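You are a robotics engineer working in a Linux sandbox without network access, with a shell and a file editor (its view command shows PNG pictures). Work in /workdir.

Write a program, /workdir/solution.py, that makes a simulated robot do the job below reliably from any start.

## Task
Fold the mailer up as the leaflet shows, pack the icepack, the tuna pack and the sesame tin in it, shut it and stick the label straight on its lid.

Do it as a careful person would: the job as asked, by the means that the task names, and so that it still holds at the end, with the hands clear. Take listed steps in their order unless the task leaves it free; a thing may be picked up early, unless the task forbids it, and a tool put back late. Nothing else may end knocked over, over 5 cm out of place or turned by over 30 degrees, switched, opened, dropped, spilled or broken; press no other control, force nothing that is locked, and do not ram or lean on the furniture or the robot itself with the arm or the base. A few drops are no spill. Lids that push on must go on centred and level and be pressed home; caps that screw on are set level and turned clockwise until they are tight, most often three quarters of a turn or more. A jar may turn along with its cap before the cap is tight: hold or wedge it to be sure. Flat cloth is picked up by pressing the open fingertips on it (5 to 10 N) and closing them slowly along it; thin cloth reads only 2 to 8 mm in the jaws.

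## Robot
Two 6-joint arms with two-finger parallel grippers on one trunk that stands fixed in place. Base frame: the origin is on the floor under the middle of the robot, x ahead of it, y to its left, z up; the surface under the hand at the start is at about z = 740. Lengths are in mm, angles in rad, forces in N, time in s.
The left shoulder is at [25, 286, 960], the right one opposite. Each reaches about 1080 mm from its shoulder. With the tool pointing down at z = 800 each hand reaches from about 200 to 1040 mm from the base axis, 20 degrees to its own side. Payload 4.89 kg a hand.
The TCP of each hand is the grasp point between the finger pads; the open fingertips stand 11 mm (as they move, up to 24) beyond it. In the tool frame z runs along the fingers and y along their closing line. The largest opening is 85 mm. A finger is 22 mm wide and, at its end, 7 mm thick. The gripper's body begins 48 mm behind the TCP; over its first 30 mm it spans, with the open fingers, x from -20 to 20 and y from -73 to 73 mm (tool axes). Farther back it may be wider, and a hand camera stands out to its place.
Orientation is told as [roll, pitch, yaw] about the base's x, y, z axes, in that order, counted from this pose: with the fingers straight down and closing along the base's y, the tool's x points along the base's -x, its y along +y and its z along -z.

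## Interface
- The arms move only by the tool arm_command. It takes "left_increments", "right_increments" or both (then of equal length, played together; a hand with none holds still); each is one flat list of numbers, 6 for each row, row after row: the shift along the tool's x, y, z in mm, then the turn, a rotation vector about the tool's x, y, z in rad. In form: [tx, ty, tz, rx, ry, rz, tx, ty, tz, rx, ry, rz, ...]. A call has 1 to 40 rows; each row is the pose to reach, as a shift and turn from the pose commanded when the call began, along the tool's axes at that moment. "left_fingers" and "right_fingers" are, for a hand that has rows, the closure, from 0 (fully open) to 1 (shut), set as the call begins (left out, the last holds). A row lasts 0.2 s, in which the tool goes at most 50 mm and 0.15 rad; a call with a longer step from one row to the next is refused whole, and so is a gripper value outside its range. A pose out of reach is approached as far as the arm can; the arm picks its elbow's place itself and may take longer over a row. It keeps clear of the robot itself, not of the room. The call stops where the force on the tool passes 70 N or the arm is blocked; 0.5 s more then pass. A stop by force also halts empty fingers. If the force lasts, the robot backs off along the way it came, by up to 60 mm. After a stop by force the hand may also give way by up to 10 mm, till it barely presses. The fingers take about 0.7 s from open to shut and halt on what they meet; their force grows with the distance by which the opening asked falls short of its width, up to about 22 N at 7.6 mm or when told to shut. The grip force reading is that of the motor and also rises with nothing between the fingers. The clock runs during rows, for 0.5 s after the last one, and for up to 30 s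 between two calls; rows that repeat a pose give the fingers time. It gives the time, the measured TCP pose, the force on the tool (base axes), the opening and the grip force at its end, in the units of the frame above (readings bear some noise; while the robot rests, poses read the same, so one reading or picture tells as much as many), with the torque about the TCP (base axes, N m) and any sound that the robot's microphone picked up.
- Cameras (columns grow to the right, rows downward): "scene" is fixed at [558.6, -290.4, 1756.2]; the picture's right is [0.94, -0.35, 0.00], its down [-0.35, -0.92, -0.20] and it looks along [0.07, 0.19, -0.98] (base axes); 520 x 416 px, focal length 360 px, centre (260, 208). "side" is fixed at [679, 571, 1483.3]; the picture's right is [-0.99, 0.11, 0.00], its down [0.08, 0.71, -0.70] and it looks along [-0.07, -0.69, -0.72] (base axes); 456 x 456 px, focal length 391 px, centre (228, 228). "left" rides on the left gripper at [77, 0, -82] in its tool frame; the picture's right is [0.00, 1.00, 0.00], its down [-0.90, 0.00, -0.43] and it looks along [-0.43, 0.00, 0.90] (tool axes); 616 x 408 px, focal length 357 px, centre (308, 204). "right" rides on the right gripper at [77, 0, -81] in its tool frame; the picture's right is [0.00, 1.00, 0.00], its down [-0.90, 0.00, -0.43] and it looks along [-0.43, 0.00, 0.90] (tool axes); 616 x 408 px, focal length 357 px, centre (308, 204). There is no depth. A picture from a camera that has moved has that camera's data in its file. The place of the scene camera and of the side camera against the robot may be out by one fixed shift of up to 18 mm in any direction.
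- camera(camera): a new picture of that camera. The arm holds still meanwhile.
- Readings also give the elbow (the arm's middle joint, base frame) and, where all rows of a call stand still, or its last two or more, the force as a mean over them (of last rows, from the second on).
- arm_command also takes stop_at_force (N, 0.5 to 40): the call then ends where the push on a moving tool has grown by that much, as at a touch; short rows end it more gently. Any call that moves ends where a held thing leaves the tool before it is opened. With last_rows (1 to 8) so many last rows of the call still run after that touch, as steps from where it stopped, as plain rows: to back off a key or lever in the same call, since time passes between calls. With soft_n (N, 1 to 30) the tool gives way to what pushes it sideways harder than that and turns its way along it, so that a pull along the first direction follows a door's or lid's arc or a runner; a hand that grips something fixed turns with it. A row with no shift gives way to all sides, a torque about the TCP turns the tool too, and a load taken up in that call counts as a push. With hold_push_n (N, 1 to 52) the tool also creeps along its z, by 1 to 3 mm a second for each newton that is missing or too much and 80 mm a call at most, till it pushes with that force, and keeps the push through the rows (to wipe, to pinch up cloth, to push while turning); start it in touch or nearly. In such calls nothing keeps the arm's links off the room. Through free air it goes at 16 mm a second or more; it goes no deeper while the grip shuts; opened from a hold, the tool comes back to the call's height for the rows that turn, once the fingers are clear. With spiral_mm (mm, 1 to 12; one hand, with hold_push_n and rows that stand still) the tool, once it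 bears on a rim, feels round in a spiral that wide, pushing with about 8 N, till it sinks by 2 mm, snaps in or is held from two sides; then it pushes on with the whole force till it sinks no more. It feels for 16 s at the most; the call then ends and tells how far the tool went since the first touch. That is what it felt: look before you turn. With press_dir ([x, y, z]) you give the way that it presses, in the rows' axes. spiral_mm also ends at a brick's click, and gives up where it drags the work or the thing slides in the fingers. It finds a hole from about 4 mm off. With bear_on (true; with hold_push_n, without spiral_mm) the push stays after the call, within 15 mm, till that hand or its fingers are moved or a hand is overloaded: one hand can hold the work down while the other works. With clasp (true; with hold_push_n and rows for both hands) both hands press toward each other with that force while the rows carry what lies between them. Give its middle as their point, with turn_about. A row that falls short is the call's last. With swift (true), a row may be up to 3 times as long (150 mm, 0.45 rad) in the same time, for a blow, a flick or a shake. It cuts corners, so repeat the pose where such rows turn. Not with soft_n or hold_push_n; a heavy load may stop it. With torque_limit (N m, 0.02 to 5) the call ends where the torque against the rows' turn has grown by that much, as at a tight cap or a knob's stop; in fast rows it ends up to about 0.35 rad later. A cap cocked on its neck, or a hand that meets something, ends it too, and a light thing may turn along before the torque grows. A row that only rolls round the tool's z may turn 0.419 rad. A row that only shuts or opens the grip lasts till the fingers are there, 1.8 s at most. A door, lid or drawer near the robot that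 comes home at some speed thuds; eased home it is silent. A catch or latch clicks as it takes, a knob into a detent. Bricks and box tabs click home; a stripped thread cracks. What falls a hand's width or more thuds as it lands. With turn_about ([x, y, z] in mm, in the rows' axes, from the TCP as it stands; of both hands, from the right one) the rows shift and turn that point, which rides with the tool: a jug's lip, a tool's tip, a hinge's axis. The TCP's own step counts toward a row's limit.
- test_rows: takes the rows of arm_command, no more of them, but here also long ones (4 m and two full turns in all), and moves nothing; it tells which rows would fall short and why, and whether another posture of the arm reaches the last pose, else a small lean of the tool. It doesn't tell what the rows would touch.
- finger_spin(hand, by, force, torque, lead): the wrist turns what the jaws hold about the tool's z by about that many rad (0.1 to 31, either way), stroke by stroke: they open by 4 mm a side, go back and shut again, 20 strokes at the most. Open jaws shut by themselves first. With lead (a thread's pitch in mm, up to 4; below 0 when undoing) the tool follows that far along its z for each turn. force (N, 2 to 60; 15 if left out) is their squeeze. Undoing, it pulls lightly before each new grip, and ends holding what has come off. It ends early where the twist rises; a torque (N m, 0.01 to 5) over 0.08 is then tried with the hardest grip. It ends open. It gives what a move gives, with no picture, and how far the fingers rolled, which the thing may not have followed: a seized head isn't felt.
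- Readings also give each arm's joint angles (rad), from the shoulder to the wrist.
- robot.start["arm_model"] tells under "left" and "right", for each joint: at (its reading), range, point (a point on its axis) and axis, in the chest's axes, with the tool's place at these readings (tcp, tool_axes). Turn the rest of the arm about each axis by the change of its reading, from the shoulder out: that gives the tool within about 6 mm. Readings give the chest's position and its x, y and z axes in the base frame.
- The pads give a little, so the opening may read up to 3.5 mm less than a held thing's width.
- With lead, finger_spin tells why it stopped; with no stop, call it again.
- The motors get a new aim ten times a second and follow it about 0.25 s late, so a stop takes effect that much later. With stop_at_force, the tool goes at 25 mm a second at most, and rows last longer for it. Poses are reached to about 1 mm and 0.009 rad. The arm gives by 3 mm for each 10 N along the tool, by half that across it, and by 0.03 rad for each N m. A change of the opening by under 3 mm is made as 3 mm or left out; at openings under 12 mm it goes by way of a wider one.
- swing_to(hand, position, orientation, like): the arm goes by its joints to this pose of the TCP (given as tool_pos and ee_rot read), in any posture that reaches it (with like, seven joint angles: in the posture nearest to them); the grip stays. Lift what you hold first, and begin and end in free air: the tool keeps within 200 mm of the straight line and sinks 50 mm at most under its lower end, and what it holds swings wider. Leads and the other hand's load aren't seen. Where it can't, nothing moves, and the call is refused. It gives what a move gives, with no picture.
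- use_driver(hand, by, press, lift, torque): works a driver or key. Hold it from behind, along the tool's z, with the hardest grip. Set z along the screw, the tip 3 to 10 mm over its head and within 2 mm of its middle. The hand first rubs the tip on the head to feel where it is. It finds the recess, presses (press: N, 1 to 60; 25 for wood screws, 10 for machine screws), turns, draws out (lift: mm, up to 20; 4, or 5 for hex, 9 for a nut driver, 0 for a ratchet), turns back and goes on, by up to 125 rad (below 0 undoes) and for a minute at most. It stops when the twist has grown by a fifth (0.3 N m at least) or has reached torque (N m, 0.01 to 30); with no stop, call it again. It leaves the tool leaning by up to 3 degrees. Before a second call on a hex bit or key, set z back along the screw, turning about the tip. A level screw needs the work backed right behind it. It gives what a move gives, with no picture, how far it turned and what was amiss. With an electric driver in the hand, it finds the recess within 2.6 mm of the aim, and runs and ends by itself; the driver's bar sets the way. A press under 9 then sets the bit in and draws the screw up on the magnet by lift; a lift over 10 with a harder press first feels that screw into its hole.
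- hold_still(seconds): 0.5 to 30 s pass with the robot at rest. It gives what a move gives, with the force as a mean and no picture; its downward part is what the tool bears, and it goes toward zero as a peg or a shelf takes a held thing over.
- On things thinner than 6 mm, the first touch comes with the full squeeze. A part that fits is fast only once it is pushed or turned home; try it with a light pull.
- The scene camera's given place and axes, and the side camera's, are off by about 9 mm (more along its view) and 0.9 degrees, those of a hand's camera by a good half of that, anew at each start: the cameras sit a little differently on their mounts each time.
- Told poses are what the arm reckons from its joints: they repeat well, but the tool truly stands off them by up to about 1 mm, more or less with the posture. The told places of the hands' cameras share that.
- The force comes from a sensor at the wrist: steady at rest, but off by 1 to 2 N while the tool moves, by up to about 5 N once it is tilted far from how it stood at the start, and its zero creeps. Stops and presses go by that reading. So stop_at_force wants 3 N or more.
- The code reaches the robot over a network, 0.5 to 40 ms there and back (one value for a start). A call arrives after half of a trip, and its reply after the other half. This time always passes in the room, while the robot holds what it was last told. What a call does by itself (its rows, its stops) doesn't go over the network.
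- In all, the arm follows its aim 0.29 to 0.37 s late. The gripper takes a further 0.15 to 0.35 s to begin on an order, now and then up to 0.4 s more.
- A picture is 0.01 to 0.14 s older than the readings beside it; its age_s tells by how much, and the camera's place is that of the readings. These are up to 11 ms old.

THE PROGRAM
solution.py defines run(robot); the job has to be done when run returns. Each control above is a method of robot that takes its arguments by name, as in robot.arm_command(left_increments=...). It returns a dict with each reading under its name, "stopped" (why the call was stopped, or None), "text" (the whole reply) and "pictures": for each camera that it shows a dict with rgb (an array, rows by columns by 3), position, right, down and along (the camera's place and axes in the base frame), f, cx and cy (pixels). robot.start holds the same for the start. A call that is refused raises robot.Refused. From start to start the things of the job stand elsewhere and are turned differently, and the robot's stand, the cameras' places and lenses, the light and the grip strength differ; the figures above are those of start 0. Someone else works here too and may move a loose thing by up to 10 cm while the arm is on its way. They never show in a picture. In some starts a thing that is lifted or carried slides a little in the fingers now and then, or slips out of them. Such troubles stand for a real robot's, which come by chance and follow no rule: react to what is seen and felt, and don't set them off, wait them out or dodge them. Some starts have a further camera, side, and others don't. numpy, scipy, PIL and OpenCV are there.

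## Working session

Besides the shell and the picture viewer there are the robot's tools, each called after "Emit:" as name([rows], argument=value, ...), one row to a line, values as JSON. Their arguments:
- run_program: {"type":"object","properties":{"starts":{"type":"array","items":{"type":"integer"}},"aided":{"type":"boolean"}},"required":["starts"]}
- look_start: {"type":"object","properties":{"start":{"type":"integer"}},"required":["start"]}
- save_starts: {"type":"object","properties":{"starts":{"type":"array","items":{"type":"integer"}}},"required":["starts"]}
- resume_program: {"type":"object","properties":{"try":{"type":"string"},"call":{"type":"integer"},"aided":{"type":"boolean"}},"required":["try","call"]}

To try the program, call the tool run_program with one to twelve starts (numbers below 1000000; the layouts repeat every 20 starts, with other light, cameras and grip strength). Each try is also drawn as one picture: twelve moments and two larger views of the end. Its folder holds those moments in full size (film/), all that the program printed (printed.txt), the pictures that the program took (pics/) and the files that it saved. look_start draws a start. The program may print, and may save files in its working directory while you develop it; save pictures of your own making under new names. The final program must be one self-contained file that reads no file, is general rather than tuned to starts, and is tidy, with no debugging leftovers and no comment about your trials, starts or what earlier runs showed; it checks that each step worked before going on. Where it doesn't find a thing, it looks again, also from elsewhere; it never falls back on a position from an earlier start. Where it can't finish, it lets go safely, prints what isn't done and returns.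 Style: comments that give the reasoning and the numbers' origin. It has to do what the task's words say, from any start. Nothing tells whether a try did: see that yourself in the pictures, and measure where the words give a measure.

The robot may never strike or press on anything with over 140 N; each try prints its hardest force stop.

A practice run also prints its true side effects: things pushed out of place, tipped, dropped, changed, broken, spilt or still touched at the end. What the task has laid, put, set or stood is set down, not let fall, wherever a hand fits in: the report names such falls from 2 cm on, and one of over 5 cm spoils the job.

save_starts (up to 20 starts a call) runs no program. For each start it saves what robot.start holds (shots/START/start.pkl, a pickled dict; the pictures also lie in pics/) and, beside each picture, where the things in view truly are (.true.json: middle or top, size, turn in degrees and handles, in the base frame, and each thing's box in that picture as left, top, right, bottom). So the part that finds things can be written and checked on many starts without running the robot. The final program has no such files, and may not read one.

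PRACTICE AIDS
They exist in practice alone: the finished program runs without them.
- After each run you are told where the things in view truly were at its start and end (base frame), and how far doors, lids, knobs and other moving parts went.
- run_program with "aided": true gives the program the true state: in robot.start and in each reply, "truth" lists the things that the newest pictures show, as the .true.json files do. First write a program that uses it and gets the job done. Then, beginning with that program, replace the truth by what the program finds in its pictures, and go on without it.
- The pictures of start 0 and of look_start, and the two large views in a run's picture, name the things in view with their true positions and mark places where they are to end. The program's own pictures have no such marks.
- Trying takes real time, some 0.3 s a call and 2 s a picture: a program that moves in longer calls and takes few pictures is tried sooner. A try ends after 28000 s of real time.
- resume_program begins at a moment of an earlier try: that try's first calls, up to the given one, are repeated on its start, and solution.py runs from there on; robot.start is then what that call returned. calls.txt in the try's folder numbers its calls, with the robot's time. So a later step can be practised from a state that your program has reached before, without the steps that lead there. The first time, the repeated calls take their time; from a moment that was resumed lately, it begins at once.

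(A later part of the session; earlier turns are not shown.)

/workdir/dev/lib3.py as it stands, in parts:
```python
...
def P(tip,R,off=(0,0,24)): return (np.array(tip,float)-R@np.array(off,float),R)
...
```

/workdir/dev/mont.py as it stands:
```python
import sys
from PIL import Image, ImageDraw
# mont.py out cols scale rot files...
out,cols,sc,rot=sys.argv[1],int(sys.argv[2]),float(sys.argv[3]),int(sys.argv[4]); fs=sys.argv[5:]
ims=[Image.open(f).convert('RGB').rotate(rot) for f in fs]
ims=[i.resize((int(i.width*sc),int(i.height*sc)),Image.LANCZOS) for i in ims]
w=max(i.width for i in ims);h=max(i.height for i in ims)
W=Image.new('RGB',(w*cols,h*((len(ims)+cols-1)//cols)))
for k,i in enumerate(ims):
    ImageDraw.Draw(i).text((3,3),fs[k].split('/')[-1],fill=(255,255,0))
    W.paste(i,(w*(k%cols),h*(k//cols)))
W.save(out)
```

```bash
cd /workdir && cat dev/fake.py dev/off.py dev/kin.py dev/t7.py; cat dev/map_swept.py
```

```text
"""Offline stand-in: fixed base, kinematic grippers, plastic creases. Reports which gripper part touches what."""
import numpy as np, mujoco, pickle, cv2, sys
from scipy.spatial.transform import Rotation as Rot
sys.path.insert(0,'/workdir/dev'); from kin import Arm
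R0=np.diag([-1.,1,-1])
def mir(p): return [(x,-y) for x,y in p]
ear=lambda s:[(s*55,86.5),(s*119.5,86.5),(s*119.5,110),(s*104.5,134),(s*55,134)]
wing=[(125,80),(131,97),(141,116),(154,131),(167,139),(194,139),(215,80)]
PAN=[('base',None,None,None,[(-50,-87),(50,-87),(50,87),(-50,87)],0),
('FW','base',(-51.5,0),(0,1,0),[(-122,-86),(-53,-86),(-53,86),(-122,86)],174),
('BW','base',(51.5,0),(0,-1,0),[(53,-86),(120,-86),(120,86),(53,86)],174),
('LID','BW',(121.5,0),(0,-1,0),[(123,-78),(220,-78),(220,78),(123,78)],157),
('TUCK','LID',(221.5,0),(0,-1,0),[(223,-73),(265,-73),(279,-67),(285,-53),(285,53),(279,67),(265,73),(223,73)],146)]
for s,c in((1,'L'),(-1,'R')):
    f=(lambda p:p) if s>0 else mir
    PAN+=[(c+'fe','FW',(0,s*85),(s,0,0),f(ear(-1)),65),(c+'be','BW',(0,s*85),(s,0,0),f(ear(1)),65),
    (c+'out','base',(0,s*88.5),(s,0,0),f([(-53,90),(53,90),(53,156.5),(-53,156.5)]),106),
    (c+'top',c+'out',(0,s*158),(s,0,0),f([(-50,159.5),(50,159.5),(50,163.5),(-50,163.5)]),100),
    (c+'in',c+'top',(0,s*165),(s,0,0),f([(-49.5,166.5),(49.5,166.5),(47,232),(-47,232)]),100),
    (c+'wing','LID',(0,s*79),(s,0,0),f(wing),91)]
def hand_boxes(gap):
    """(name, centre, half sizes, rotation) in tool axes."""
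    o=[('body',(0,0,-97),(20,37,27),0),('small',(-44,0,-102),(13,15,19),0),('cam',(82,0,-101),(18,15,16),0),('stalk',(50,0,-112),(16,8,5),0)]
    yj=gap/2+7.7; phi=np.arctan2(37,44)-np.arcsin((yj-13.2)/57.5); zj=-77.5+np.sqrt(57.5**2-(yj-13.2)**2); zt=zj+44.5
    for s in(1,-1):
        def bar(n,a,b,hx,hw):
            a=np.array(a);b=np.array(b);m=(a+b)/2;d=b-a
            o.append((n,(0,s*m[0],m[1]),(hx,hw,np.hypot(*d)/2+hw*0.6),-s*np.arctan2(d[0],d[1])))
        o.append(('pad',(0,s*(gap/2+3.25),zt-18.75),(11,3.25,18.75),0)); o.append(('backing',(0,s*(gap/2+9.7),zt-25),(7.5,3.3,18.5),0))
        bar('follower',(yj,zj),(yj+18,zj-6.5),13.5,6); bar('link',(13.2,-77.5),(yj,zj),19.5,6)
        d=(30.6+31.5*np.cos(phi)+3.76*np.sin(phi),-83.5+31.5*np.sin(phi)-3.76*np.cos(phi))
        bar('coupler',d,(yj+18,zj-6.5),13.5,6.5); bar('driver',(30.6,-83.5),d,13.5,8)
    return o
class Fake:
    fake=True
    class Refused(Exception): pass
    def __init__(s,k=3,c=(530,-29),yaw=0.,extra=''):
        st=pickle.load(open(f'/workdir/shots/{k}/start.pkl','rb')); s.arm={h:Arm(st,h) for h in('left','right')}; s.q={h:s.arm[h].q0.copy() for h in s.arm}
        s.c=np.array([*c,740.]); s.M=Rot.from_euler('z',yaw).as_matrix()
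        mesh=''.join(f'<mesh name="{n}" vertex="'+' '.join(f'{x/1e3} {y/1e3} {z}' for x,y in p for z in(0,.003))+'"/>' for n,_,_,_,p,_ in PAN)
        def body(n):
            _,_,h,a,_,L=[p for p in PAN if p[0]==n][0]
            j=f'<joint name="{n}" pos="{h[0]/1e3} {h[1]/1e3} .0015" axis="{a[0]} {a[1]} {a[2]}" damping="{L*2e-5}" armature="2e-5" stiffness="{L*.004}" range="-150 {100 if n[1:] in("top","in") else 185}"/>' if h else ''
            return f'<body name="{n}">{j}<geom name="{n}" type="mesh" mesh="{n}" density="150" contype="1" conaffinity="1" friction=".4"/>'+''.join(body(p[0]) for p in PAN if p[1]==n)+'</body>'
        hands=''
        for h,ct in(('left',2),('right',4)):
            for i,(n,_,hs,_) in enumerate(hand_boxes(0)):
                hands+=f'<body mocap="true" pos="0 0 2"><geom name="{h[0]}.{n}.{i}" type="box" size="{hs[0]/1e3} {hs[1]/1e3} {hs[2]/1e3}" contype="1" conaffinity="0" friction=".4"/></body>'
            hands+=f'<body mocap="true" pos="0 0 2"><geom name="{h[0]}.cyl" type="cylinder" size=".0385 .07" contype="1" conaffinity="0"/></body>'
        ex=''.join(f'<exclude body1="{a}" body2="{b}"/>' for a,b in [('base',p[0]) for p in PAN if p[1]=='base']+[(c+'out',c+'in') for c in 'LR'])
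        s.m=mujoco.MjModel.from_xml_string(f'<mujoco><option timestep=".002" integrator="implicitfast"/><default><geom solref=".005 1"/></default><asset>{mesh}</asset><worldbody><geom name="table" type="plane" size="1 1 1" pos="0 0 -.0002" contype="1" conaffinity="0"/>{hands}{body("base")}{extra}</worldbody><contact>{ex}</contact></mujoco>')
        s.d=mujoco.MjData(s.m); s.J=[s.m.joint(i).name for i in range(s.m.njnt)]; s.L=np.array([[p[5] for p in PAN if p[0]==n][0] for n in s.J])
        s.peak=np.zeros(s.m.njnt); s.lock={}
        s.pose={h:(np.array(st[h+'_tool_pos']),Rot.from_euler('xyz',st[h+'_ee_rot']).as_matrix()@R0) for h in s.arm}; s.gap={h:85. for h in s.arm}
        s.t=0; s.n=0; s.place(); s.st=st; s.start=s.reply(None); s.start['arm_model']=st['arm_model']; s.start['chest position']=st['chest position']; s.shots=[]; s.quiet=False
    def put(s,**a):
        for n,v in a.items():
            i=s.J.index(n); s.d.qpos[i]=s.m.qpos_spring[i]=np.radians(v); s.peak[i]=abs(np.radians(v/0.62+16))
    def latch(s,*names):
        for n in names: s.put(**{n:90}); s.lock[n]=1
    def place(s):
        k=0
        for h in('left','right'):
            p,R=s.pose[h]; p=s.M.T@(p-s.c); R=s.M.T@R
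            for n,c,hs,a in hand_boxes(s.gap[h])+[('cyl',(0,0,-170),0,0)]:
                s.d.mocap_pos[k]=(p+R@np.array(c,float))/1e3; ca,sa=np.cos(a),np.sin(a)
                mujoco.mju_mat2Quat(s.d.mocap_quat[k],(R@np.array([[1,0,0],[0,ca,-sa],[0,sa,ca]])).ravel()); k+=1
    def step(s):
        mujoco.mj_step(s.m,s.d,4); q=s.d.qpos; s.peak=np.maximum(s.peak,abs(q)); y=np.radians(16); sb=np.maximum(y,y+0.38*(s.peak-y))
        s.m.jnt_stiffness[:]=s.L*.0013/sb; s.m.qpos_spring[:]=np.clip(s.m.qpos_spring,q-sb,q+sb)
        for n in s.lock: i=s.J.index(n); s.m.jnt_stiffness[i]=20; s.m.qpos_spring[i]=np.pi/2
        f=np.zeros(6)
        for i,c in enumerate(s.d.contact):
            a,b=s.m.geom(c.geom1).name,s.m.geom(c.geom2).name
            if '.' in b: a,b=b,a
            if '.' in a: k=a[:a.rindex('.')] if a.count('.')>1 else a; s.hit[k+'>'+b]=max(s.hit.get(k+'>'+b,0),-c.dist*1e3)
    def clear(s):
        n=len(hand_boxes(0))+1; G=[s.m.geom(i) for i in range(s.m.ngeom)]; Lg=[g.id for g in G if g.name[:2]=='l.']; Rg=[g.id for g in G if g.name[:2]=='r.']
        for a in Lg+Rg:
            for b,nm in [(0,'table'),(s.m.geom('base').id,'base')]+([(b,s.m.geom(b).name) for b in Rg] if a in Lg else []):
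                d=mujoco.mj_geomDistance(s.m,s.d,a,b,0.01,None)*1e3
                if d<(5 if '.' in nm else 1.5 if 'pad' not in s.m.geom(a).name and 'backing' not in s.m.geom(a).name else -1.5): k=s.m.geom(a).name.rsplit('.',1)[0]+'>'+nm; s.hit[k]=max(s.hit.get(k,-9),-d)
    def links(s):
        B={}
        for h in s.arm:
            p,R,P,A=s.arm[h].fk(s.q[h]); B[h]=[(P[3],85),(P[4],62),(P[5],55),((P[5]+p)/2+0,45),(P[3]*.7+P[2]*.3,50),(P[3]*.35+P[2]*.65,50),(P[2],75),(p+R@np.array([82,0,-101]),25)]
            for i,(c,r) in enumerate(B[h][:5]):
                d=r-(c[2]-740)
                if d>0: s.hit[f'{h[0]}.link{i}>table']=max(s.hit.get(f'{h[0]}.link{i}>table',0),d)
            if abs(np.sin(s.q[h][4]))<0.12: s.hit[h[0]+'.SINGULAR']=1
        d=max(r+r2-np.linalg.norm(c-c2)-(25 if i==0 else 0)-(25 if j==0 else 0) for i,(c,r) in enumerate(B['left']) for j,(c2,r2) in enumerate(B['right']))
        if d>-10: s.hit['arm>arm']=max(s.hit.get('arm>arm',-99),d)
        s.trace.append({h:(s.pose[h],s.gap[h]) for h in s.arm})
    trace=[]
    def reply(s,stop):
        r={'stopped':stop,'text':'','clock':s.t,'pictures':{}}
        for h in s.arm:
            p,R=s.pose[h]; r[h+'_tool_pos']=list(p); r[h+'_ee_rot']=list(Rot.from_matrix(R@R0).as_euler('xyz')); r[h+'_contact_force']=[0,0,0]; r[h+'_finger_gap']=round(s.gap[h],1)
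            q=s.q[h]; r[h+'_joint angles']=[q[0],q[1],0,*q[2:]]
        import __main__; N={v:k for k,v in __main__.SHORT.items()}
        r['truth']=[{'name':N[n],'now':np.degrees(s.d.qpos[i])} for i,n in enumerate(s.J)]+[{'name':'mailer','centre':list(s.c+[0,0,1]),'yaw':np.degrees(np.arctan2(s.M[1,0],s.M[0,0]))-90,'tilt':0}]
        for t in r['truth'][:-1]: t['name']=t['name']
        return r
    def camera(s,camera): return {'truth':s.reply(None)['truth'],'pictures':{}}
    def hold_still(s,seconds): return s.reply(None)
    def arm_command(s,**a):
        s.n+=1; s.hit={}; rows={h:np.reshape(a[h+'_increments'],(-1,6)) for h in s.arm if h+'_increments' in a}; p0=dict(s.pose); stop=None
        want={h:85*(1-a[h+'_fingers']) if h+'_fingers' in a else s.gap[h] for h in s.arm}; prev={h:np.zeros(6) for h in rows}; N=len(next(iter(rows.values())))
        for i in list(range(N))+[N-1]*2:
            for k in range(1,26):
                for h in rows:
                    v=prev[h]+(rows[h][i]-prev[h])*k/25; p,R=p0[h]; s.pose[h]=(p+R@v[:3],R@Rot.from_rotvec(v[3:]).as_matrix()); s.gap[h]+=np.clip(want[h]-s.gap[h],-1,1)
                s.place(); s.step()
                if 'stop_at_force' in a and max([0]+[v for k,v in s.hit.items() if k[0]==h[0]])>0.3: stop='touch'; break
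                if 'stop_at_force' in a and s.pose[h][0][2]+s.pose[h][1][2,2]*21.5<741 and rows[h][-1,2]>3: stop='touch'; break
            if stop: break
            s.t+=0.2; s.clear()
            for h in rows:
                prev[h]=rows[h][i]; s.q[h],e=s.arm[h].ik(*s.pose[h],s.q[h])
                if e>1: s.hit[h[0]+'.REACH']=max(s.hit.get(h[0]+'.REACH',0),e)
            s.links()
        bad={k:round(v,1) for k,v in s.hit.items() if not s.quiet or v>0.6 or not('pad' in k or 'backing' in k)}
        if bad: print('   call',s.n,' '.join(f'{k}:{v}' for k,v in bad.items()))
        return s.reply(stop)
    def draw(s,name='',views=((-150,30),(-90,5),(180,5),(180,89))):
        """Painter's rendering from several sides; azimuth of the eye in the mailer's frame."""
        from scipy.spatial import ConvexHull
        mujoco.mj_forward(s.m,s.d); faces=[]
        for g in range(1,s.m.ngeom):
            G=s.m.geom(g); R=s.d.geom_xmat[g].reshape(3,3); p=s.d.geom_xpos[g]
            if G.type==7: i=G.dataid[0]; v=s.m.mesh_vert[s.m.mesh_vertadr[i]:][:s.m.mesh_vertnum[i]]
            elif G.type==6: v=np.array([(a,b,c) for a in(1,-1) for b in(1,-1) for c in(1,-1)])*G.size
            else: v=np.array([(np.cos(t)*G.size[0],np.sin(t)*G.size[0],z*G.size[1]) for t in np.arange(10)*np.pi/5 for z in(1,-1)])
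            v=(v@R.T+p)*1e3; col=(60,60,220) if G.name[:2]=='r.' else (60,170,60) if G.name[:2]=='l.' else (230,170,110)
            H=ConvexHull(v); faces+=[(v[t],e[:3],col) for t,e in zip(H.simplices,H.equations)]
        ims=[]; S=330; yy,xx=np.mgrid[:S,:S]
        for az,el in views:
            az,el=np.radians([az,el]); e=np.array([np.cos(az)*np.cos(el),np.sin(az)*np.cos(el),np.sin(el)]); r=np.array([-np.sin(az),np.cos(az),0]); u=np.cross(e,r)
            im=np.full((S,S,3),255,np.uint8); zb=np.full((S,S),-1e9)
            for v,n,col in faces:
                if n@e<1e-3: continue
                w=v-(0,0,70); q=np.c_[w@r,-w@u]*0.8+S/2; m=np.zeros((S,S),np.uint8); cv2.fillConvexPoly(m,np.round(q*16).astype(np.int32),1,shift=4); k=m>0
                z=(w[0]@n-(xx[k]-S/2)/0.8*(r@n)+(yy[k]-S/2)/0.8*(u@n))/(n@e); z=np.clip(z,(w@e).min(),(w@e).max()); ok=z>zb[k]; idx=yy[k][ok],xx[k][ok]
                zb[idx]=z[ok]; im[idx]=np.array(col)*(0.65+0.35*(n@np.array([-.35,-.5,.8])))
            ims.append(im)
        im=np.hstack(ims); cv2.putText(im,name,(4,14),0,.5,(0,0,0)); s.shots.append(im); cv2.imwrite('/workdir/tmp/f.png',np.vstack(s.shots[-4:]))
import sys; sys.path.insert(0,'/workdir/dev')
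for f in ['lib0','lib1','lib2','lib3']+sorted(x[:-3] for x in __import__('os').listdir('/workdir/dev') if x[0]=='s' and x.endswith('.py')): exec(open(f'/workdir/dev/{f}.py').read())
from fake import Fake
def new(k=3,c=(530,-29),yaw=0,**state):
    r=Fake(k,c,rad(yaw)); r.quiet=True; r.put(**state); b=Z(r); b.setM(c,rad(yaw)); return r,b
def jump(r,b,h,pose,gap=0):
    n=b.h[h]; r.pose[n]=b.cmd[n]=b.world(pose); r.gap[n]=gap; r.place(); r.q[n],_=r.arm[n].ik(*r.pose[n],r.q[n],it=200); b.last=r.reply(None)
exec(sys.stdin.read())
import numpy as np
from scipy.spatial.transform import Rotation as Rot
def rod(a,t):
    K=np.array([[0,-a[2],a[1]],[a[2],0,-a[0]],[-a[1],a[0],0]]); return np.eye(3)+np.sin(t)*K+(1-np.cos(t))*K@K
class Arm:
    def __init__(s,start,h):
        m=start['arm_model'][h]; i=[0,1,3,4,5,6]; s.i=i
        s.q0=np.array(m['at'])[i]; s.rng=np.array(m['range'])[i]
        o=np.array(start['chest position'])
        s.pt=np.array(m['point'])[i]+o; s.ax=np.array(m['axis'])[i]; s.ax/=np.linalg.norm(s.ax,axis=1)[:,None]
        s.p=np.array(m['tcp'])+o; s.R=Rot.from_matrix(np.array(m['tool_axes']).T).as_matrix()
    def fk(s,q):
        R=np.eye(3); t=np.zeros(3); P=[];A=[]
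        for k in range(6):
            P.append(R@s.pt[k]+t); A.append(R@s.ax[k])
            r=rod(s.ax[k],q[k]-s.q0[k]); t=t+R@(s.pt[k]-r@s.pt[k]); R=R@r
        return R@s.p+t,R@s.R,np.array(P),np.array(A)
    def ik(s,p,R,q,it=40):
        q=q.copy()
        for _ in range(it):
            pp,RR,P,A=s.fk(q); e=np.r_[p-pp,300*Rot.from_matrix(R@RR.T).as_rotvec()]
            if np.linalg.norm(e)<0.05: break
            J=np.vstack([np.cross(A,pp-P).T,300*A.T]); d=J.T@np.linalg.solve(J@J.T+25*np.eye(6),e)
            q=np.clip(q+d*min(1,0.3/np.abs(d).max()),s.rng[:,0],s.rng[:,1])
        return q,np.linalg.norm(e)
import io,contextlib
r,b=new(c=(550,0),yaw=0); r.marks=[]; r.trace=[]
buf=io.StringIO()
with contextlib.redirect_stdout(buf): job(b)
print('\n'.join(l[:150] for l in buf.getvalue().split('\n') if l.startswith(('==','   call','!!'))))
pickle.dump((r.marks,r.trace),open('tmp/trace.pkl','wb'))
import sys,pickle,numpy as np,cv2; sys.path.insert(0,'/workdir/dev')
from fake import hand_boxes
marks,tr=pickle.load(open('tmp/trace.pkl','rb')); marks.append(('end',len(tr)))
def pts(gap):
    o=[]
    for n,c,hs,a in hand_boxes(gap):
        g=np.array([(x,y,z) for x in np.linspace(-1,1,4) for y in np.linspace(-1,1,4) for z in np.linspace(-1,1,5)])*hs
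        ca,sa=np.cos(a),np.sin(a); o.append(g@np.array([[1,0,0],[0,ca,-sa],[0,sa,ca]]).T+c)
    o.append(np.array([(r*np.cos(t),r*np.sin(t),z) for t in np.arange(16)*np.pi/8 for z,r in [(z,39) for z in range(-200,-100,10)]+[(z,50) for z in range(-290,-200,10)]]))
    return np.vstack(o)
ims=[]
groups={'back':['back'],'front':['front'],'ears':['ears','nudge'],'side1':['side1'],'side-1':['side-1'],'rest':['bend','pack','tuck','wing-1','wing1','shut']}
for g,names in groups.items():
    Hm=np.full((80,110),999.)
    for (n,a),(_,e) in zip(marks,marks[1:]):
        if n not in names: continue
        for f in tr[a:e]:
            for h,((p,R),gap) in f.items():
                q=pts(gap)@R.T+p-(550,0,740); i=((500-q[:,0])/10).astype(int); j=((550-q[:,1])/10).astype(int); k=(i>=0)&(i<80)&(j>=0)&(j<110)
                np.minimum.at(Hm,(i[k],j[k]),q[k,2])
    im=np.full((80,110,3),255,'u1'); im[Hm<160]=(220,220,220); im[Hm<85]=(0,200,255); im[Hm<28]=(0,0,255)
    im=cv2.resize(im,None,fx=4.5,fy=4.5,interpolation=0)
    for x in range(-200,500,100):
        for y in range(-500,501,100): cv2.circle(im,(int((550-y)*.45),int((500-x)*.45)),3 if x==y==0 else 1,(0,0,0),-1)
    cv2.putText(im,g,(3,14),0,.5,(0,0,0)); ims.append(im)
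cv2.imwrite('tmp/a.png',np.vstack([np.hstack(ims[:3]),np.hstack(ims[3:])]))
```

View /workdir/start0/pics/000_scene.png

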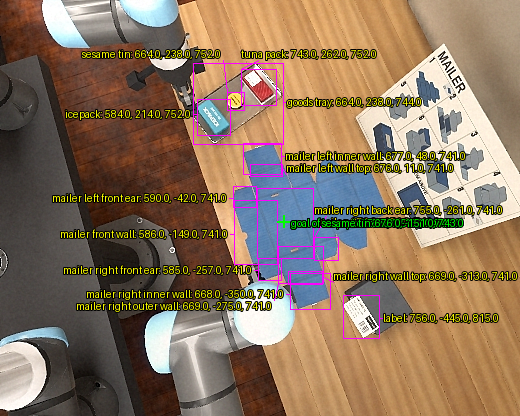

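```bash
cd /workdir && ls runs/042_start43 runs/042_start43/pics runs/042_start43/film | head -80; cat runs/042_start43/log.txt | cut -c1-200 | head -60; python3 -c "
import json;print(json.dumps(json.load(open('shots/3/pics/000_scene.true.json')))[:3000])"
```

```text
runs/042_start43:
calls.txt
film
film.png
log.txt
pics
printed.txt
solution.py

runs/042_start43/film:
00_0s.png
01_40s.png
02_54s.png
03_94s.png
04_119s.png
05_170s.png
06_211s.png
07_290s.png
08_346s.png
09_456s.png
10_535s.png
11_594s.png

runs/042_start43/pics:
000_left.json
000_left.png
000_right.json
000_right.png
000_scene.json
000_scene.png
000_side.json
000_side.png
028_side.json
028_side.png
031_scene.json
031_scene.png
032_side.json
032_side.png
033_scene.json
033_scene.png
068_scene.json
068_scene.png
083_scene.json
083_scene.png
101_scene.json
101_scene.png
140_scene.json
140_scene.png
167_scene.json
167_scene.png
188_left.json
188_left.png
203_left.json
203_left.png
217_left.json
217_left.png
220_scene.json
220_scene.png
287_side.json
287_side.png
300_scene.json
300_scene.png
305_right.json
305_right.png
307_right.json
307_right.png
309_right.json
309_right.png
311_right.json
311_right.png
313_right.json
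313_right.png
317_right.json
317_right.png
319_right.json
319_right.png
321_right.json
321_right.png
323_right.json
323_right.png
pose [530. -29.] -3.0
== back 0.0
edge: table 0.4 edge 1.6 [ 4.4 -2.1  0.3]
[lift] t=25 |W [146.8 -101.7 122.1] F[2.7 -2.3 1.3] g46.0 |M[-1. -0. 2.] -93 t0 BW=42 LID=13 Rwing=6
[free] t=28 |W [164.6 -133.4 143.3] F[-0.6 0.7 0.2] g0.0 |M[-1. -0. 2.] -93 t0 BW=10
[under] t=32 |W [246.5 -58.3 16.3] F[-0.4 -0.6 -0.3] g0.0 |M[-1. -0. 2.] -93 t0 BW=14
[120] t=37 |W [-34.8 -41.4 167.8] F[0.6 0.4 0.3] g0.0 |M[-1. -0. 2.] -93 t0 BW=114 LID=8 Ltop=3
[slid] t=40 |W [34.3 28.1 50.1] F[1.1 -1.3 2. ] g0.0 |M[-1. -0. 2.] -93 t0 BW=118 Ltop=3
[136] t=42 |W [19. 28.4 44.8] F[1.9 0.1 1.2] g0.0 |M[-1. -0. 2.] -93 t0 BW=134 Ltop=3
[144] t=44 |W [14.3 28.7 37.9] F[2.1 -0.1 12.8] g0.0 |M[-1. -0. 1.] -93 t0 BW=142 Lbe=-9 Ltop=3 Rbe=-9
[152] t=46 |W [11.9 28.6 33.6] F[6. 0.7 21.7] g0.0 |M[-1. -0. 1.] -93 t0 BW=147 Lbe=-21 Ltop=3 Rbe=-21
[160] t=47 |W [9.4 28.5 30.5] F[8.3 -0.5 29.7] g0.0 |M[-1. -0. 1.] -93 t0 BW=151 Lbe=-33 Ltop=3 Rbe=-33
[done] t=54 |W [99.4 -121.9 188.9] F[-0.4 0.2 0. ] g0.0 |M[-1. -0. 2.] -93 t0 BW=85 Lbe=-15 Ltop=3
[done] t=54 |W [99.4 -121.9 188.9] F[-0.4 0.2 0. ] g0.0 |M[-1. -0. 2.] -93 t0 BW=85 Lbe=-15 Ltop=3
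pose [529. -29.] -3.0
== front 54.1
!! short by 14.0 []
raised to 0.7
edge: table 0.4 edge 3.8 [-9.2 -0.1  2. ]
[lift] t=78 |W [-101. 28.3 45.3] F[-10.8 0.2 4. ] g48.3 |M[2. -1. 1.] -93 t0 FW=40 BW=85 Lbe=-15
[free] t=80 |W [-109.6 28.8 54.9] F[-0.8 0.9 -0.2] g47.2 |M[2. -1. 1.] -93 t0 FW=15 BW=85 Lbe=-15
[back] t=89 |W [-114.7 -0. 79.3] F[0. -0.3 0. ] g47.2 |M[2. -1. 1.] -93 t0 FW=48 BW=85 Lbe=-15
!! short by 15.0 []
[136] t=102 |W [-17.8 20.1 39.3] F[-2.6 -0.4 1.1] g0.0 |M[2. -1. 2.] -93 t0 FW=133 BW=84 Lbe=-15 Ltop=2
[141] t=103 |W [-14.7 20.3 34.8] F[-1.7 -0.8 7.6] g0.0 |M[2. -1. 1.] -93 t0 FW=138 BW=84 Lfe=-4 Lbe=-15 Ltop=2 Rfe=-4
[146] t=105 |W [-11.9 20.5 31.2] F[-4.1 -3.1 17. ] g0.0 |M[2. -1. 1.] -93 t0 FW=143 BW=84 Lfe=-13 Lbe=-15 Ltop=2 Rfe=-13
[150] t=106 |W [-10.5 20.6 28.8] F[-5.5 -3. 17.6] g0.0 |M[2. -1. 1.] -93 t0 FW=146 BW=84 Lfe=-20 Lbe=-15 Ltop=2 Rfe=-20
[154] t=108 |W [-8.8 20.4 26.6] F[-11.4 -1.6 19.2] g0.0 |M[2. -1. 1.] -93 t0 FW=150 BW=84 Lfe=-28 Lbe=-15 Ltop=2 Rfe=-28
[done] t=112 |W [-103.3 19.4 102.8] F[-0.7 0.3 -1.1] g0.0 |M[2. -1. 2.] -93 t0 FW=85 BW=84 Lfe=-11 Lbe=-15 Ltop=2 Rfe=-11
pose [531. -30.] -3.0
== ears 112.2
[90] t=122 |W [16.1 -90.2 14.8] F[0.1 -1.6 0.1] g0.0 |M[0. 0. 2.] -93 t0 Lfe=-11 Lbe=-15 Ltop=2 Rfe=-11 Rbe=89
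[162] t=125 |W [29.2 -54.7 13.5] F[-1.3 -1.2 0.1] g0.0 |M[0. 0. 2.] -93 t0 BW=81 Lfe=-11 Lbe=-15 Ltop=2 Rfe=-11 Rbe=159
[ear] t=129 |W [24.5 -152.8 48.3] F[-1.4 0.1 -1.1] g0.0 |M[0. 0. 2.] -93 t0 Lfe=-11 Lbe=-15 Ltop=2 Rbe=84
[90] t=135 |W [-17. -89.7 15.1] F[-1.3 -1.7 -0.1] g0.0 |M[0. 0. 2.] -93 t0 Lfe=-11 Lbe=-15 Ltop=2 Rfe=89 Rbe=84
[162] t=138 |W [-29.9 -54.3 12.9] F[0.2 -0.8 0.4] g0.0 |M[0. 0. 2.] -93 t0 FW=79 Lfe=-11 Lbe=-15 Ltop=2 Rfe=161 Rbe=84
[ear] t=142 |W [-25.3 -152.7 48.4] F[-0.4 -0.5 -0.8] g0.0 |M[0. 0. 2.] -93 t0 Lfe=-11 Lbe=-15 Ltop=2 Rfe=85 Rbe=83
pose [531.  -30.1] -2.7
!! short by 13.0 []
[90] t=156 |W [15.8 -89.8 15.4] F[2.5 -0.4 2.6] g0.0 |M[-0. -0. 1.] -93 t0 Lfe=-11 Lbe=89 Rfe=85 Rbe=83
[162] t=159 |W [28.8 -54. 13.7] F[0.6 -0.4 3. ] g0.0 |M[-0. -0. 1.] -93 t0 BW=79 Lfe=-11 Lbe=158 Rfe=85 Rbe=83
[ear] t=163 |W [25.6 -152.6 48.4] F[1.6 1. 2.5] g0.0 |M[-0. -0. 1.] -93 t0 Lbe=83 Rfe=85 Rbe=83
[90] t=170 |W [-16. -90.6 15. ] F[0.9 -0.4 3. ] g0.0 |M[-0. -0. 1.] -93 t0 Lfe=88 Lbe=83 Rfe=85 Rbe=83
[162] t=174 |W [-30.1 -53.9 13.1] F[2.7 -0.1 3.2] g0.0 |M[-0. -0. 1.] -93 t0 FW=79 Lfe=160 Lbe=83 Rfe=85 Rbe=83
[ear] t=178 |W [-25. -152.1 48.4] F[1.7 0.8 2.5] g0.0 |M[-0. -0. 1.] -93 t0 Lfe=87 Lbe=83 Rfe=85 Rbe=83
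pose [531.  -30.2] -2.7
== nudge 177.9
[nudge] t=183 |W [13.9 -32.4 196.2] F[2.2 0.2 0.8] g0.0 |M[-0. -0. 2.] -93 t0 BW=93 LID=17 TUCK=3 Rfe=85 Rbe=83
[nudged] t=186 |W [85.2 -162.4 230.9] F[0.4 0.8 1.2] g0.0 |M[-0. -0. 1.] -93 t0 FW=78 BW=86 Rfe=85 Rbe=83
!! short by 9.0 []
== side1 190.8
[pinched] t=199 |H [-51.5 44.3 47.9] F[0.2 -0.1 2.2] g2.7 |M[-0. 1. 2.] -93 t0 FW=90 BW=84 LID=4 Lfe=87 Lbe=83 Rfe=85
[rolled] t=204 |H [-51.6 51.7 53.5] F[0.8 -0.9 2.9] g2.7 |M[-0. 2. 14.] -93 t8 FW=90 BW=83 LID=4 Lfe=87 Lbe=83 Lout=8
[up] t=208 |W [-7.6 -149.1 108.2] F[-0.4 -1. -0.4] g0.0 |H [-51.1 44.8 48.3] F[0.1 -0.3 3.6] g2.7 |M[-0. 1. 2.] -93 t0 FW=90 Lfe=87 Lbe=83 Rfe=87 Rbe=83 Rout=60 Rtop=8 Rin=7
[opened] t=211 |W [-6.9 -190.3 79. ] F[-0.2 -0.6 -0.1] g84.8 |M[-0. 1. 2.] -93 t0 FW=90 BW=82 Lfe=87 Lbe=83 Rfe=87 Rout=60 Rtop=5 Rin=4
[190] t=214 |W [-6.5 -68.5 42.3] F[0.4 -0.2 1.4] g85.3 |M[-0. 1. 2.] -93 t0 FW=90 BW=82 Lfe=87 Lbe=83 Rfe=90 Rbe=90 Rout=90 Rtop=84 Rin=15
[pinch] t=224 |W [-8.1 -84.7 20.2] F[-0.9 1.6 5.4] g9.2 |M[-0. 0. 2.] -93 t0 FW=90 Lfe=87 Lbe=83 Rfe=90 Rbe=90 Rout=90 Rtop=71 Rin=109
   ~~ heard: click
[slip] t=227 |W [-6.1 -84.4 6.3] F[-5.1 -2.6 40.4] g9.2 |M[-0. 1. 2.] -93 t0 FW=90 BW=88 Lfe=87 Lbe=83 Rfe=90 Rbe=90 Rout=90 Rtop=92 Rin=88 heard:click
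[open] t=232 |W [-7.7 -83.9 94.8] F[-1. -0. -0.3] g30.4 |M[-0. 1. 2.] -93 t0 FW=90 LID=4 Lfe=87 Lbe=83 Rfe=90 Rbe=89 Rout=90 Rtop=92 Rin=87
{"time_s": 0.0, "things": [{"name": "mailer", "centre": [530.0, -29.0, 741.0], "size": [176.0, 103.0, 3.0], "yaw": -93.0, "tilt": 0, "foot_top_z": [740.0, 743.0], "box": [197, 232, 285, 303]}, {"name": "icepack", "centre": [795.0, 201.0, 752.0], "size": [105.0, 52.0, 16.0], "yaw": -140.0, "tilt": 0, "foot_top_z": [744.0, 760.0], "box": [173, 115, 206, 158]}, {"name": "mailer inside", "top": [534.0, -29.0, 743.0], "size": [132.0, 76.0], "yaw": -93.0}, {"name": "tuna pack", "centre": [689.0, 328.0, 752.0], "size": [100.0, 48.0, 16.0], "yaw": -140.0, "tilt": 0, "foot_top_z": [744.0, 760.0], "box": [110, 137, 142, 182]}, {"name": "sesame tin", "centre": [742.0, 265.0, 752.0], "size": [50.0, 50.0, 16.0], "yaw": -140.0, "tilt": 0, "foot_top_z": [744.0, 760.0], "box": [147, 137, 168, 157]}, {"name": "label", "centre": [595.0, -463.0, 815.0], "size": [90.0, 46.0, 0.0], "yaw": -75.0, "tilt": 0, "foot_top_z": [815.0, 816.0], "box": [425, 297, 469, 310]}, {"name": "mailer right back ear", "centre": [609.0, -141.0, 741.0], "handles": [[605.0, -158.0, 741.0]], "moves": "turns", "axis": [-1.0, 0.05, 0.0], "pivot": [613.0, -119.0, 741.0], "now": 0.0, "shut_open": [90.0, 0.0], "box": [285, 233, 311, 265]}, {"name": "mailer right inner wall", "centre": [520.0, -228.0, 741.0], "handles": [[518.0, -255.0, 741.0]], "moves": "turns", "axis": [-1.0, 0.05, 0.0], "pivot": [521.0, -194.0, 741.0], "now": -0.0, "shut_open": [90.0, 0.0], "box": [302, 274, 344, 325]}, {"name": "mailer right wall top", "centre": [521.0, -191.0, 741.0], "moves": "turns", "axis": [-1.0, 0.05, 0.0], "pivot": [522.0, -187.0, 741.0], "now": -0.0, "shut_open": [90.0, 0.0], "box": [299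, 273, 316, 314]}, {"name": "mailer right lid wing", "centre": [695.0, -141.0, 741.0], "handles": [[703.0, -168.0, 741.0]], "moves": "turns", "axis": [-1.0, 0.05, 0.0], "pivot": [695.0, -115.0, 741.0], "now": 0.0, "shut_open": [90.0, 0.0], "box": [292, 196, 326, 232]}, {"name": "mailer right outer wall", "centre": [523.0, -153.0, 741.0], "moves": "turns", "axis": [-1.0, 0.05, 0.0], "pivot": [525.0, -117.0, 741.0], "now": -0.0, "shut_open": [90.0, 0.0], "box": [269, 260, 315, 315]}, {"name": "goods tray", "centre": [742.0, 265.0, 744.0], "size": [140.0, 260.0, 8.0], "yaw": -140.0, "tilt": 0, "foot_top_z": [740.0, 748.0], "box": [100, 109, 216, 190]}, {"name": "label feeder", "centre": [653.0, -447.0, 777.0], "size": [120.0, 118.0, 75.0], "yaw": -75.0, "tilt": 0, "foot_top_z": [740.0, 815.0]}, {"name": "mailer back wall", "centre": [616.0, -34.0, 741.0], "moves": "turns", "axis": [-0.05, -1.0, 0.0], "pivot": [581.0, -32.0, 741.0], "now": -0.0, "shut_open": [90.0, 0.0], "box": [216, 206, 295, 260]}, {"name": "mailer right front ear", "centre": [439.0, -132.0, 741.0], "handles": [[442.0, -149.0, 741.0]], "moves": "turns", "axis": [-1.0, 0.05, 0.0], "pivot": [438.0, -109.0, 741.0], "now": -0.0, "shut_open": [90.0, 0.0], "box": [257, 303, 286, 334]}, {"name": "mailer lid", "centre": [701.0, -38.0, 741.0], "moves": "turns", "
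```

```bash
cd /workdir && head -5 runs/042_start18/log.txt | cut -c1-200; head -4 runs/042_start38/log.txt | cut -c1-200; grep -n '!! st' runs/042_start*/log.txt | cut -c1-200; python3 - <<'E'
import pickle,numpy as np,json
np.set_printoptions(suppress=True,precision=2,linewidth=200)
for k in range(20):
    s=pickle.load(open(f'shots/{k}/start.pkl','rb')); P=s['pictures']
    c=P['scene']; T={t['name']:t for t in json.load(open(f'shots/{k}/pics/000_scene.true.json'))['things']}
    tr=T.get('goods tray',{})
    print(k,np.round(s['left_tool_pos']),np.round(s['right_tool_pos']),np.round(s['left_ee_rot'],1),'scene',np.round(c['position']),np.array(c['along']),c['rgb'].shape[:2],round(c['f']),'hand f',round(P['left']['f']),P['left']['rgb'].shape[:2],'side' in P, tr.get('centre'),tr.get('yaw'))
E
python3 dev/mont.py tmp/a.png 5 0.75 0 $(for k in $(seq 0 19); do echo shots/$k/pics/000_scene.png; done)
```

```text
pose [535. -27.] -4.0
== back 0.0
raised to 0.2
edge: table -0.3 edge 2.9 [ 4.3 -2.2 -0.9]
[lift] t=26 |W [135.6 -96.2 112.6] F[0.6 -0.7 -0.7] g45.2 |M[0. 0. 2.] -94 t0 BW=4
pose [535. -27.] -4.0
== back 0.0
raised to 0.3
edge: table 0.3 edge 1.8 [ 4.3 -2.3  0.5]
runs/042_start18/log.txt:59:!! stopped stopped in row 3 (right hand): the held thing left the tool; the commanded pose is now the measured one
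runs/042_start18/log.txt:109:!! stopped stopped in row 17 (left hand): the arm was blocked (forearm on something outside); the commanded pose is now the measured one
runs/042_start18/log.txt:111:!! stopped stopped in row 3 (left hand): the arm was blocked (forearm on something outside); the commanded pose is now the measured one
runs/042_start23/log.txt:108:!! stopped stopped in row 17 (left hand): the arm was blocked (forearm on something outside); the commanded pose is now the measured one
runs/042_start23/log.txt:110:!! stopped stopped in row 3 (left hand): the arm was blocked (forearm on something outside); the commanded pose is now the measured one
runs/042_start38/log.txt:72:!! stopped stopped in row 4 (left hand): the held thing left the tool; the commanded pose is now the measured one
runs/042_start38/log.txt:135:!! stopped stopped in row 5 (right hand): the held thing left the tool; the commanded pose is now the measured one
runs/042_start43/log.txt:71:!! stopped stopped in row 4 (left hand): the held thing left the tool; the commanded pose is now the measured one
0 [ 538.  157. 1011.] [ 545. -318.  995.] [ 0. -0.  0.] scene [ 559. -290. 1756.] [ 0.07  0.19 -0.98] (416, 520) 360 hand f 357 (408, 616) True [664.0, 238.0, 744.0] 107.0
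1 [ 624.  297. 1000.] [ 583. -287.  994.] [0. 0. 0.] scene [ 352. -444. 2102.] [ 0.2   0.24 -0.95] (416, 520) 504 hand f 357 (408, 616) True [722.0, 269.0, 744.0] -156.0
2 [ 482.  644. 1007.] [ 558.   44. 1029.] [-0.  0.  0.] scene [ 178.  247. 1760.] [ 0.34 -0.13 -0.93] (416, 520) 424 hand f 357 (408, 616) True [549.0, 513.0, 744.0] -138.0
3 [ 656.  356. 1008.] [ 621. -241. 1000.] [0. 0. 0.] scene [ 354. -125. 1792.] [ 0.29  0.1  -0.95] (416, 520) 458 hand f 357 (408, 616) True [742.0, 265.0, 744.0] -140.0
4 [ 557.  474. 1086.] [ 561.   -4. 1048.] [0. 0. 0.] scene [ 489.   38. 1811.] [ 0.18  0.14 -0.97] (416, 520) 460 hand f 357 (408, 616) True [681.0, 461.0, 744.0] -6.0
5 [ 596.  288. 1020.] [ 531. -180. 1031.] [ 0. -0.  0.] scene [ 500.  -33. 1825.] [ 0.18  0.01 -0.98] (416, 520) 428 hand f 357 (408, 616) True [714.0, 377.0, 744.0] -161.0
6 [ 643.  263. 1057.] [ 578. -224.  978.] [0. 0. 0.] scene [ 855.  -27. 1931.] [-0.08  0.02 -1.  ] (416, 520) 387 hand f 357 (408, 616) True [752.0, 345.0, 744.0] 30.0
7 [577. 381. 978.] [ 555.  -79. 1056.] [0. 0. 0.] scene [ 313. -275. 2084.] [ 0.28  0.26 -0.92] (416, 520) 572 hand f 357 (408, 616) True [713.0, 425.0, 744.0] -173.0
8 [ 496.  335. 1055.] [ 546. -126.  978.] [0. 0. 0.] scene [ 488.  -98. 1838.] [ 0.11  0.19 -0.98] (416, 520) 402 hand f 357 (408, 616) True None None
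9 [ 563.  440. 1061.] [ 550. -108. 1054.] [0. 0. 0.] scene [ 534. -102. 1798.] [ 0.29  0.23 -0.93] (416, 520) 494 hand f 357 (408, 616) True [823.0, 452.0, 744.0] -33.0
10 [ 536.  343. 1040.] [ 619. -135. 1033.] [0. 0. 0.] scene [ 430.  159. 1781.] [ 0.14 -0.17 -0.98] (416, 520) 420 hand f 357 (408, 616) True [693.0, 350.0, 744.0] -103.0
11 [ 640.  327. 1083.] [ 525. -196. 1040.] [-0.  0. -0.] scene [ 589.   35. 1843.] [ 0.1  -0.08 -0.99] (416, 520) 429 hand f 357 (408, 616) True [819.0, 351.0, 744.0] 162.0
12 [ 572.  450. 1027.] [ 553.  -95. 1016.] [ 0. -0.  0.] scene [ 465.  -76. 1836.] [ 0.2   0.1  -0.97] (416, 520) 441 hand f 357 (408, 616) True [680.0, 444.0, 744.0] 179.0
13 [722. 357. 985.] [ 647. -155. 1034.] [ 0.  0. -0.] scene [ 739.   14. 1806.] [-0.01  0.02 -1.  ] (416, 520) 375 hand f 357 (408, 616) True [857.0, 304.0, 744.0] 94.0
14 [ 589.  351. 1085.] [ 651. -173. 1007.] [0. 0. 0.] scene [ 424.  178. 1785.] [ 0.24 -0.2  -0.95] (416, 520) 430 hand f 357 (408, 616) True None None
15 [ 658.  351. 1012.] [ 548. -115. 1073.] [0. 0. 0.] scene [ 574.   54. 1816.] [ 0.17 -0.05 -0.98] (416, 520) 399 hand f 357 (408, 616) True [887.0, 405.0, 744.0] -148.0
16 [ 540.  152. 1059.] [ 650. -331. 1000.] [-0. -0.  0.] scene [ 599.  175. 1778.] [ 0.15 -0.24 -0.96] (416, 520) 319 hand f 357 (408, 616) True None None
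17 [ 418.  479. 1003.] [ 560.   34. 1002.] [ 0.  0. -0.] scene [ 326.  -96. 2122.] [ 0.17  0.23 -0.96] (416, 520) 572 hand f 357 (408, 616) True [493.0, 484.0, 744.0] -91.0
18 [568. 311. 988.] [ 540. -149. 1014.] [ 0.  0. -0.] scene [ 199. -184. 2133.] [ 0.31  0.1  -0.95] (416, 520) 572 hand f 357 (408, 616) True [738.0, 356.0, 744.0] -163.0
19 [574. 313. 980.] [ 546. -126. 1059.] [0. 0. 0.] scene [ 418. -104. 1754.] [ 0.35  0.15 -0.92] (416, 520) 402 hand f 357 (408, 616) True [672.0, 337.0, 744.0] -90.0
```

View /workdir/tmp/a.png

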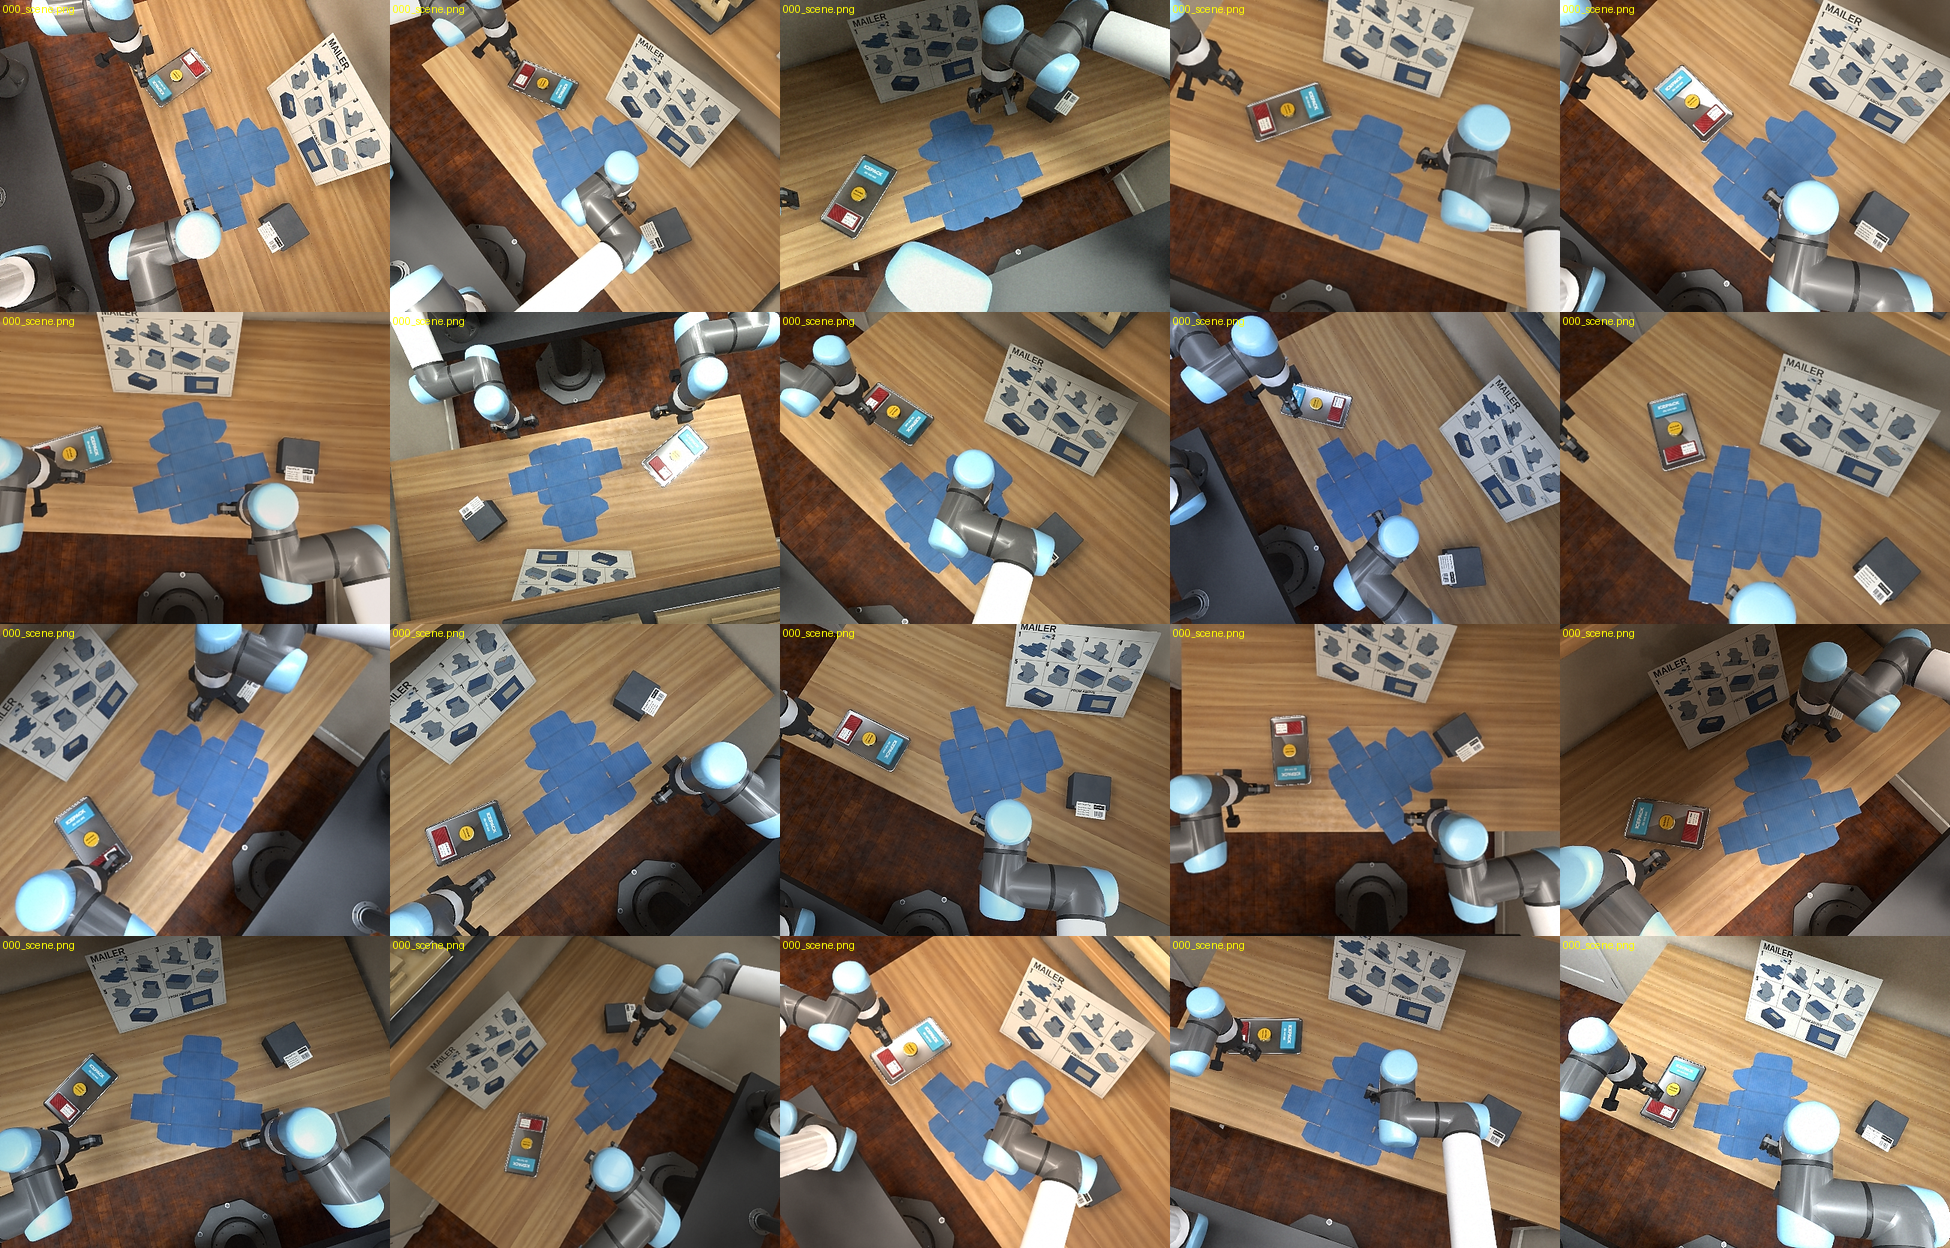

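```bash
cd /workdir && cat > dev/ortho_all.py <<'E'
import pickle,numpy as np,cv2
ims=[]
for k in range(20):
    c=pickle.load(open(f'shots/{k}/start.pkl','rb'))['pictures']['scene']
    X,Y=np.meshgrid(np.arange(1200,299,-4.),np.arange(750,-751,-4.),indexing='ij')
    d=np.stack([X,Y,0*X+740],-1)-c['position']; z=d@np.array(c['along'])
    u=c['f']*(d@np.array(c['right']))/z+c['cx']-.5; v=c['f']*(d@np.array(c['down']))/z+c['cy']-.5
    im=cv2.remap(np.array(c['rgb'],'u1')[...,::-1].copy(),u.astype('f4'),v.astype('f4'),1)
    for x in range(400,1200,100):
        cv2.line(im,(0,(1200-x)//4),(376,(1200-x)//4),(0,255,0) if x==900 else (255,255,255),1) if x in(500,900) else cv2.line(im,(183,(1200-x)//4),(193,(1200-x)//4),(0,0,255),1)
    cv2.putText(im,str(k),(3,16),0,.6,(0,255,255),2); ims.append(im)
cv2.imwrite('tmp/a.png',np.vstack([np.hstack(ims[i:i+4]) for i in range(0,20,4)]))
E
python3 dev/ortho_all.py; python3 dev/mont.py tmp/b.png 3 1 0 shots/17/pics/000_side.png shots/2/pics/000_side.png shots/10/pics/000_side.png
```

```text
(no output)
```

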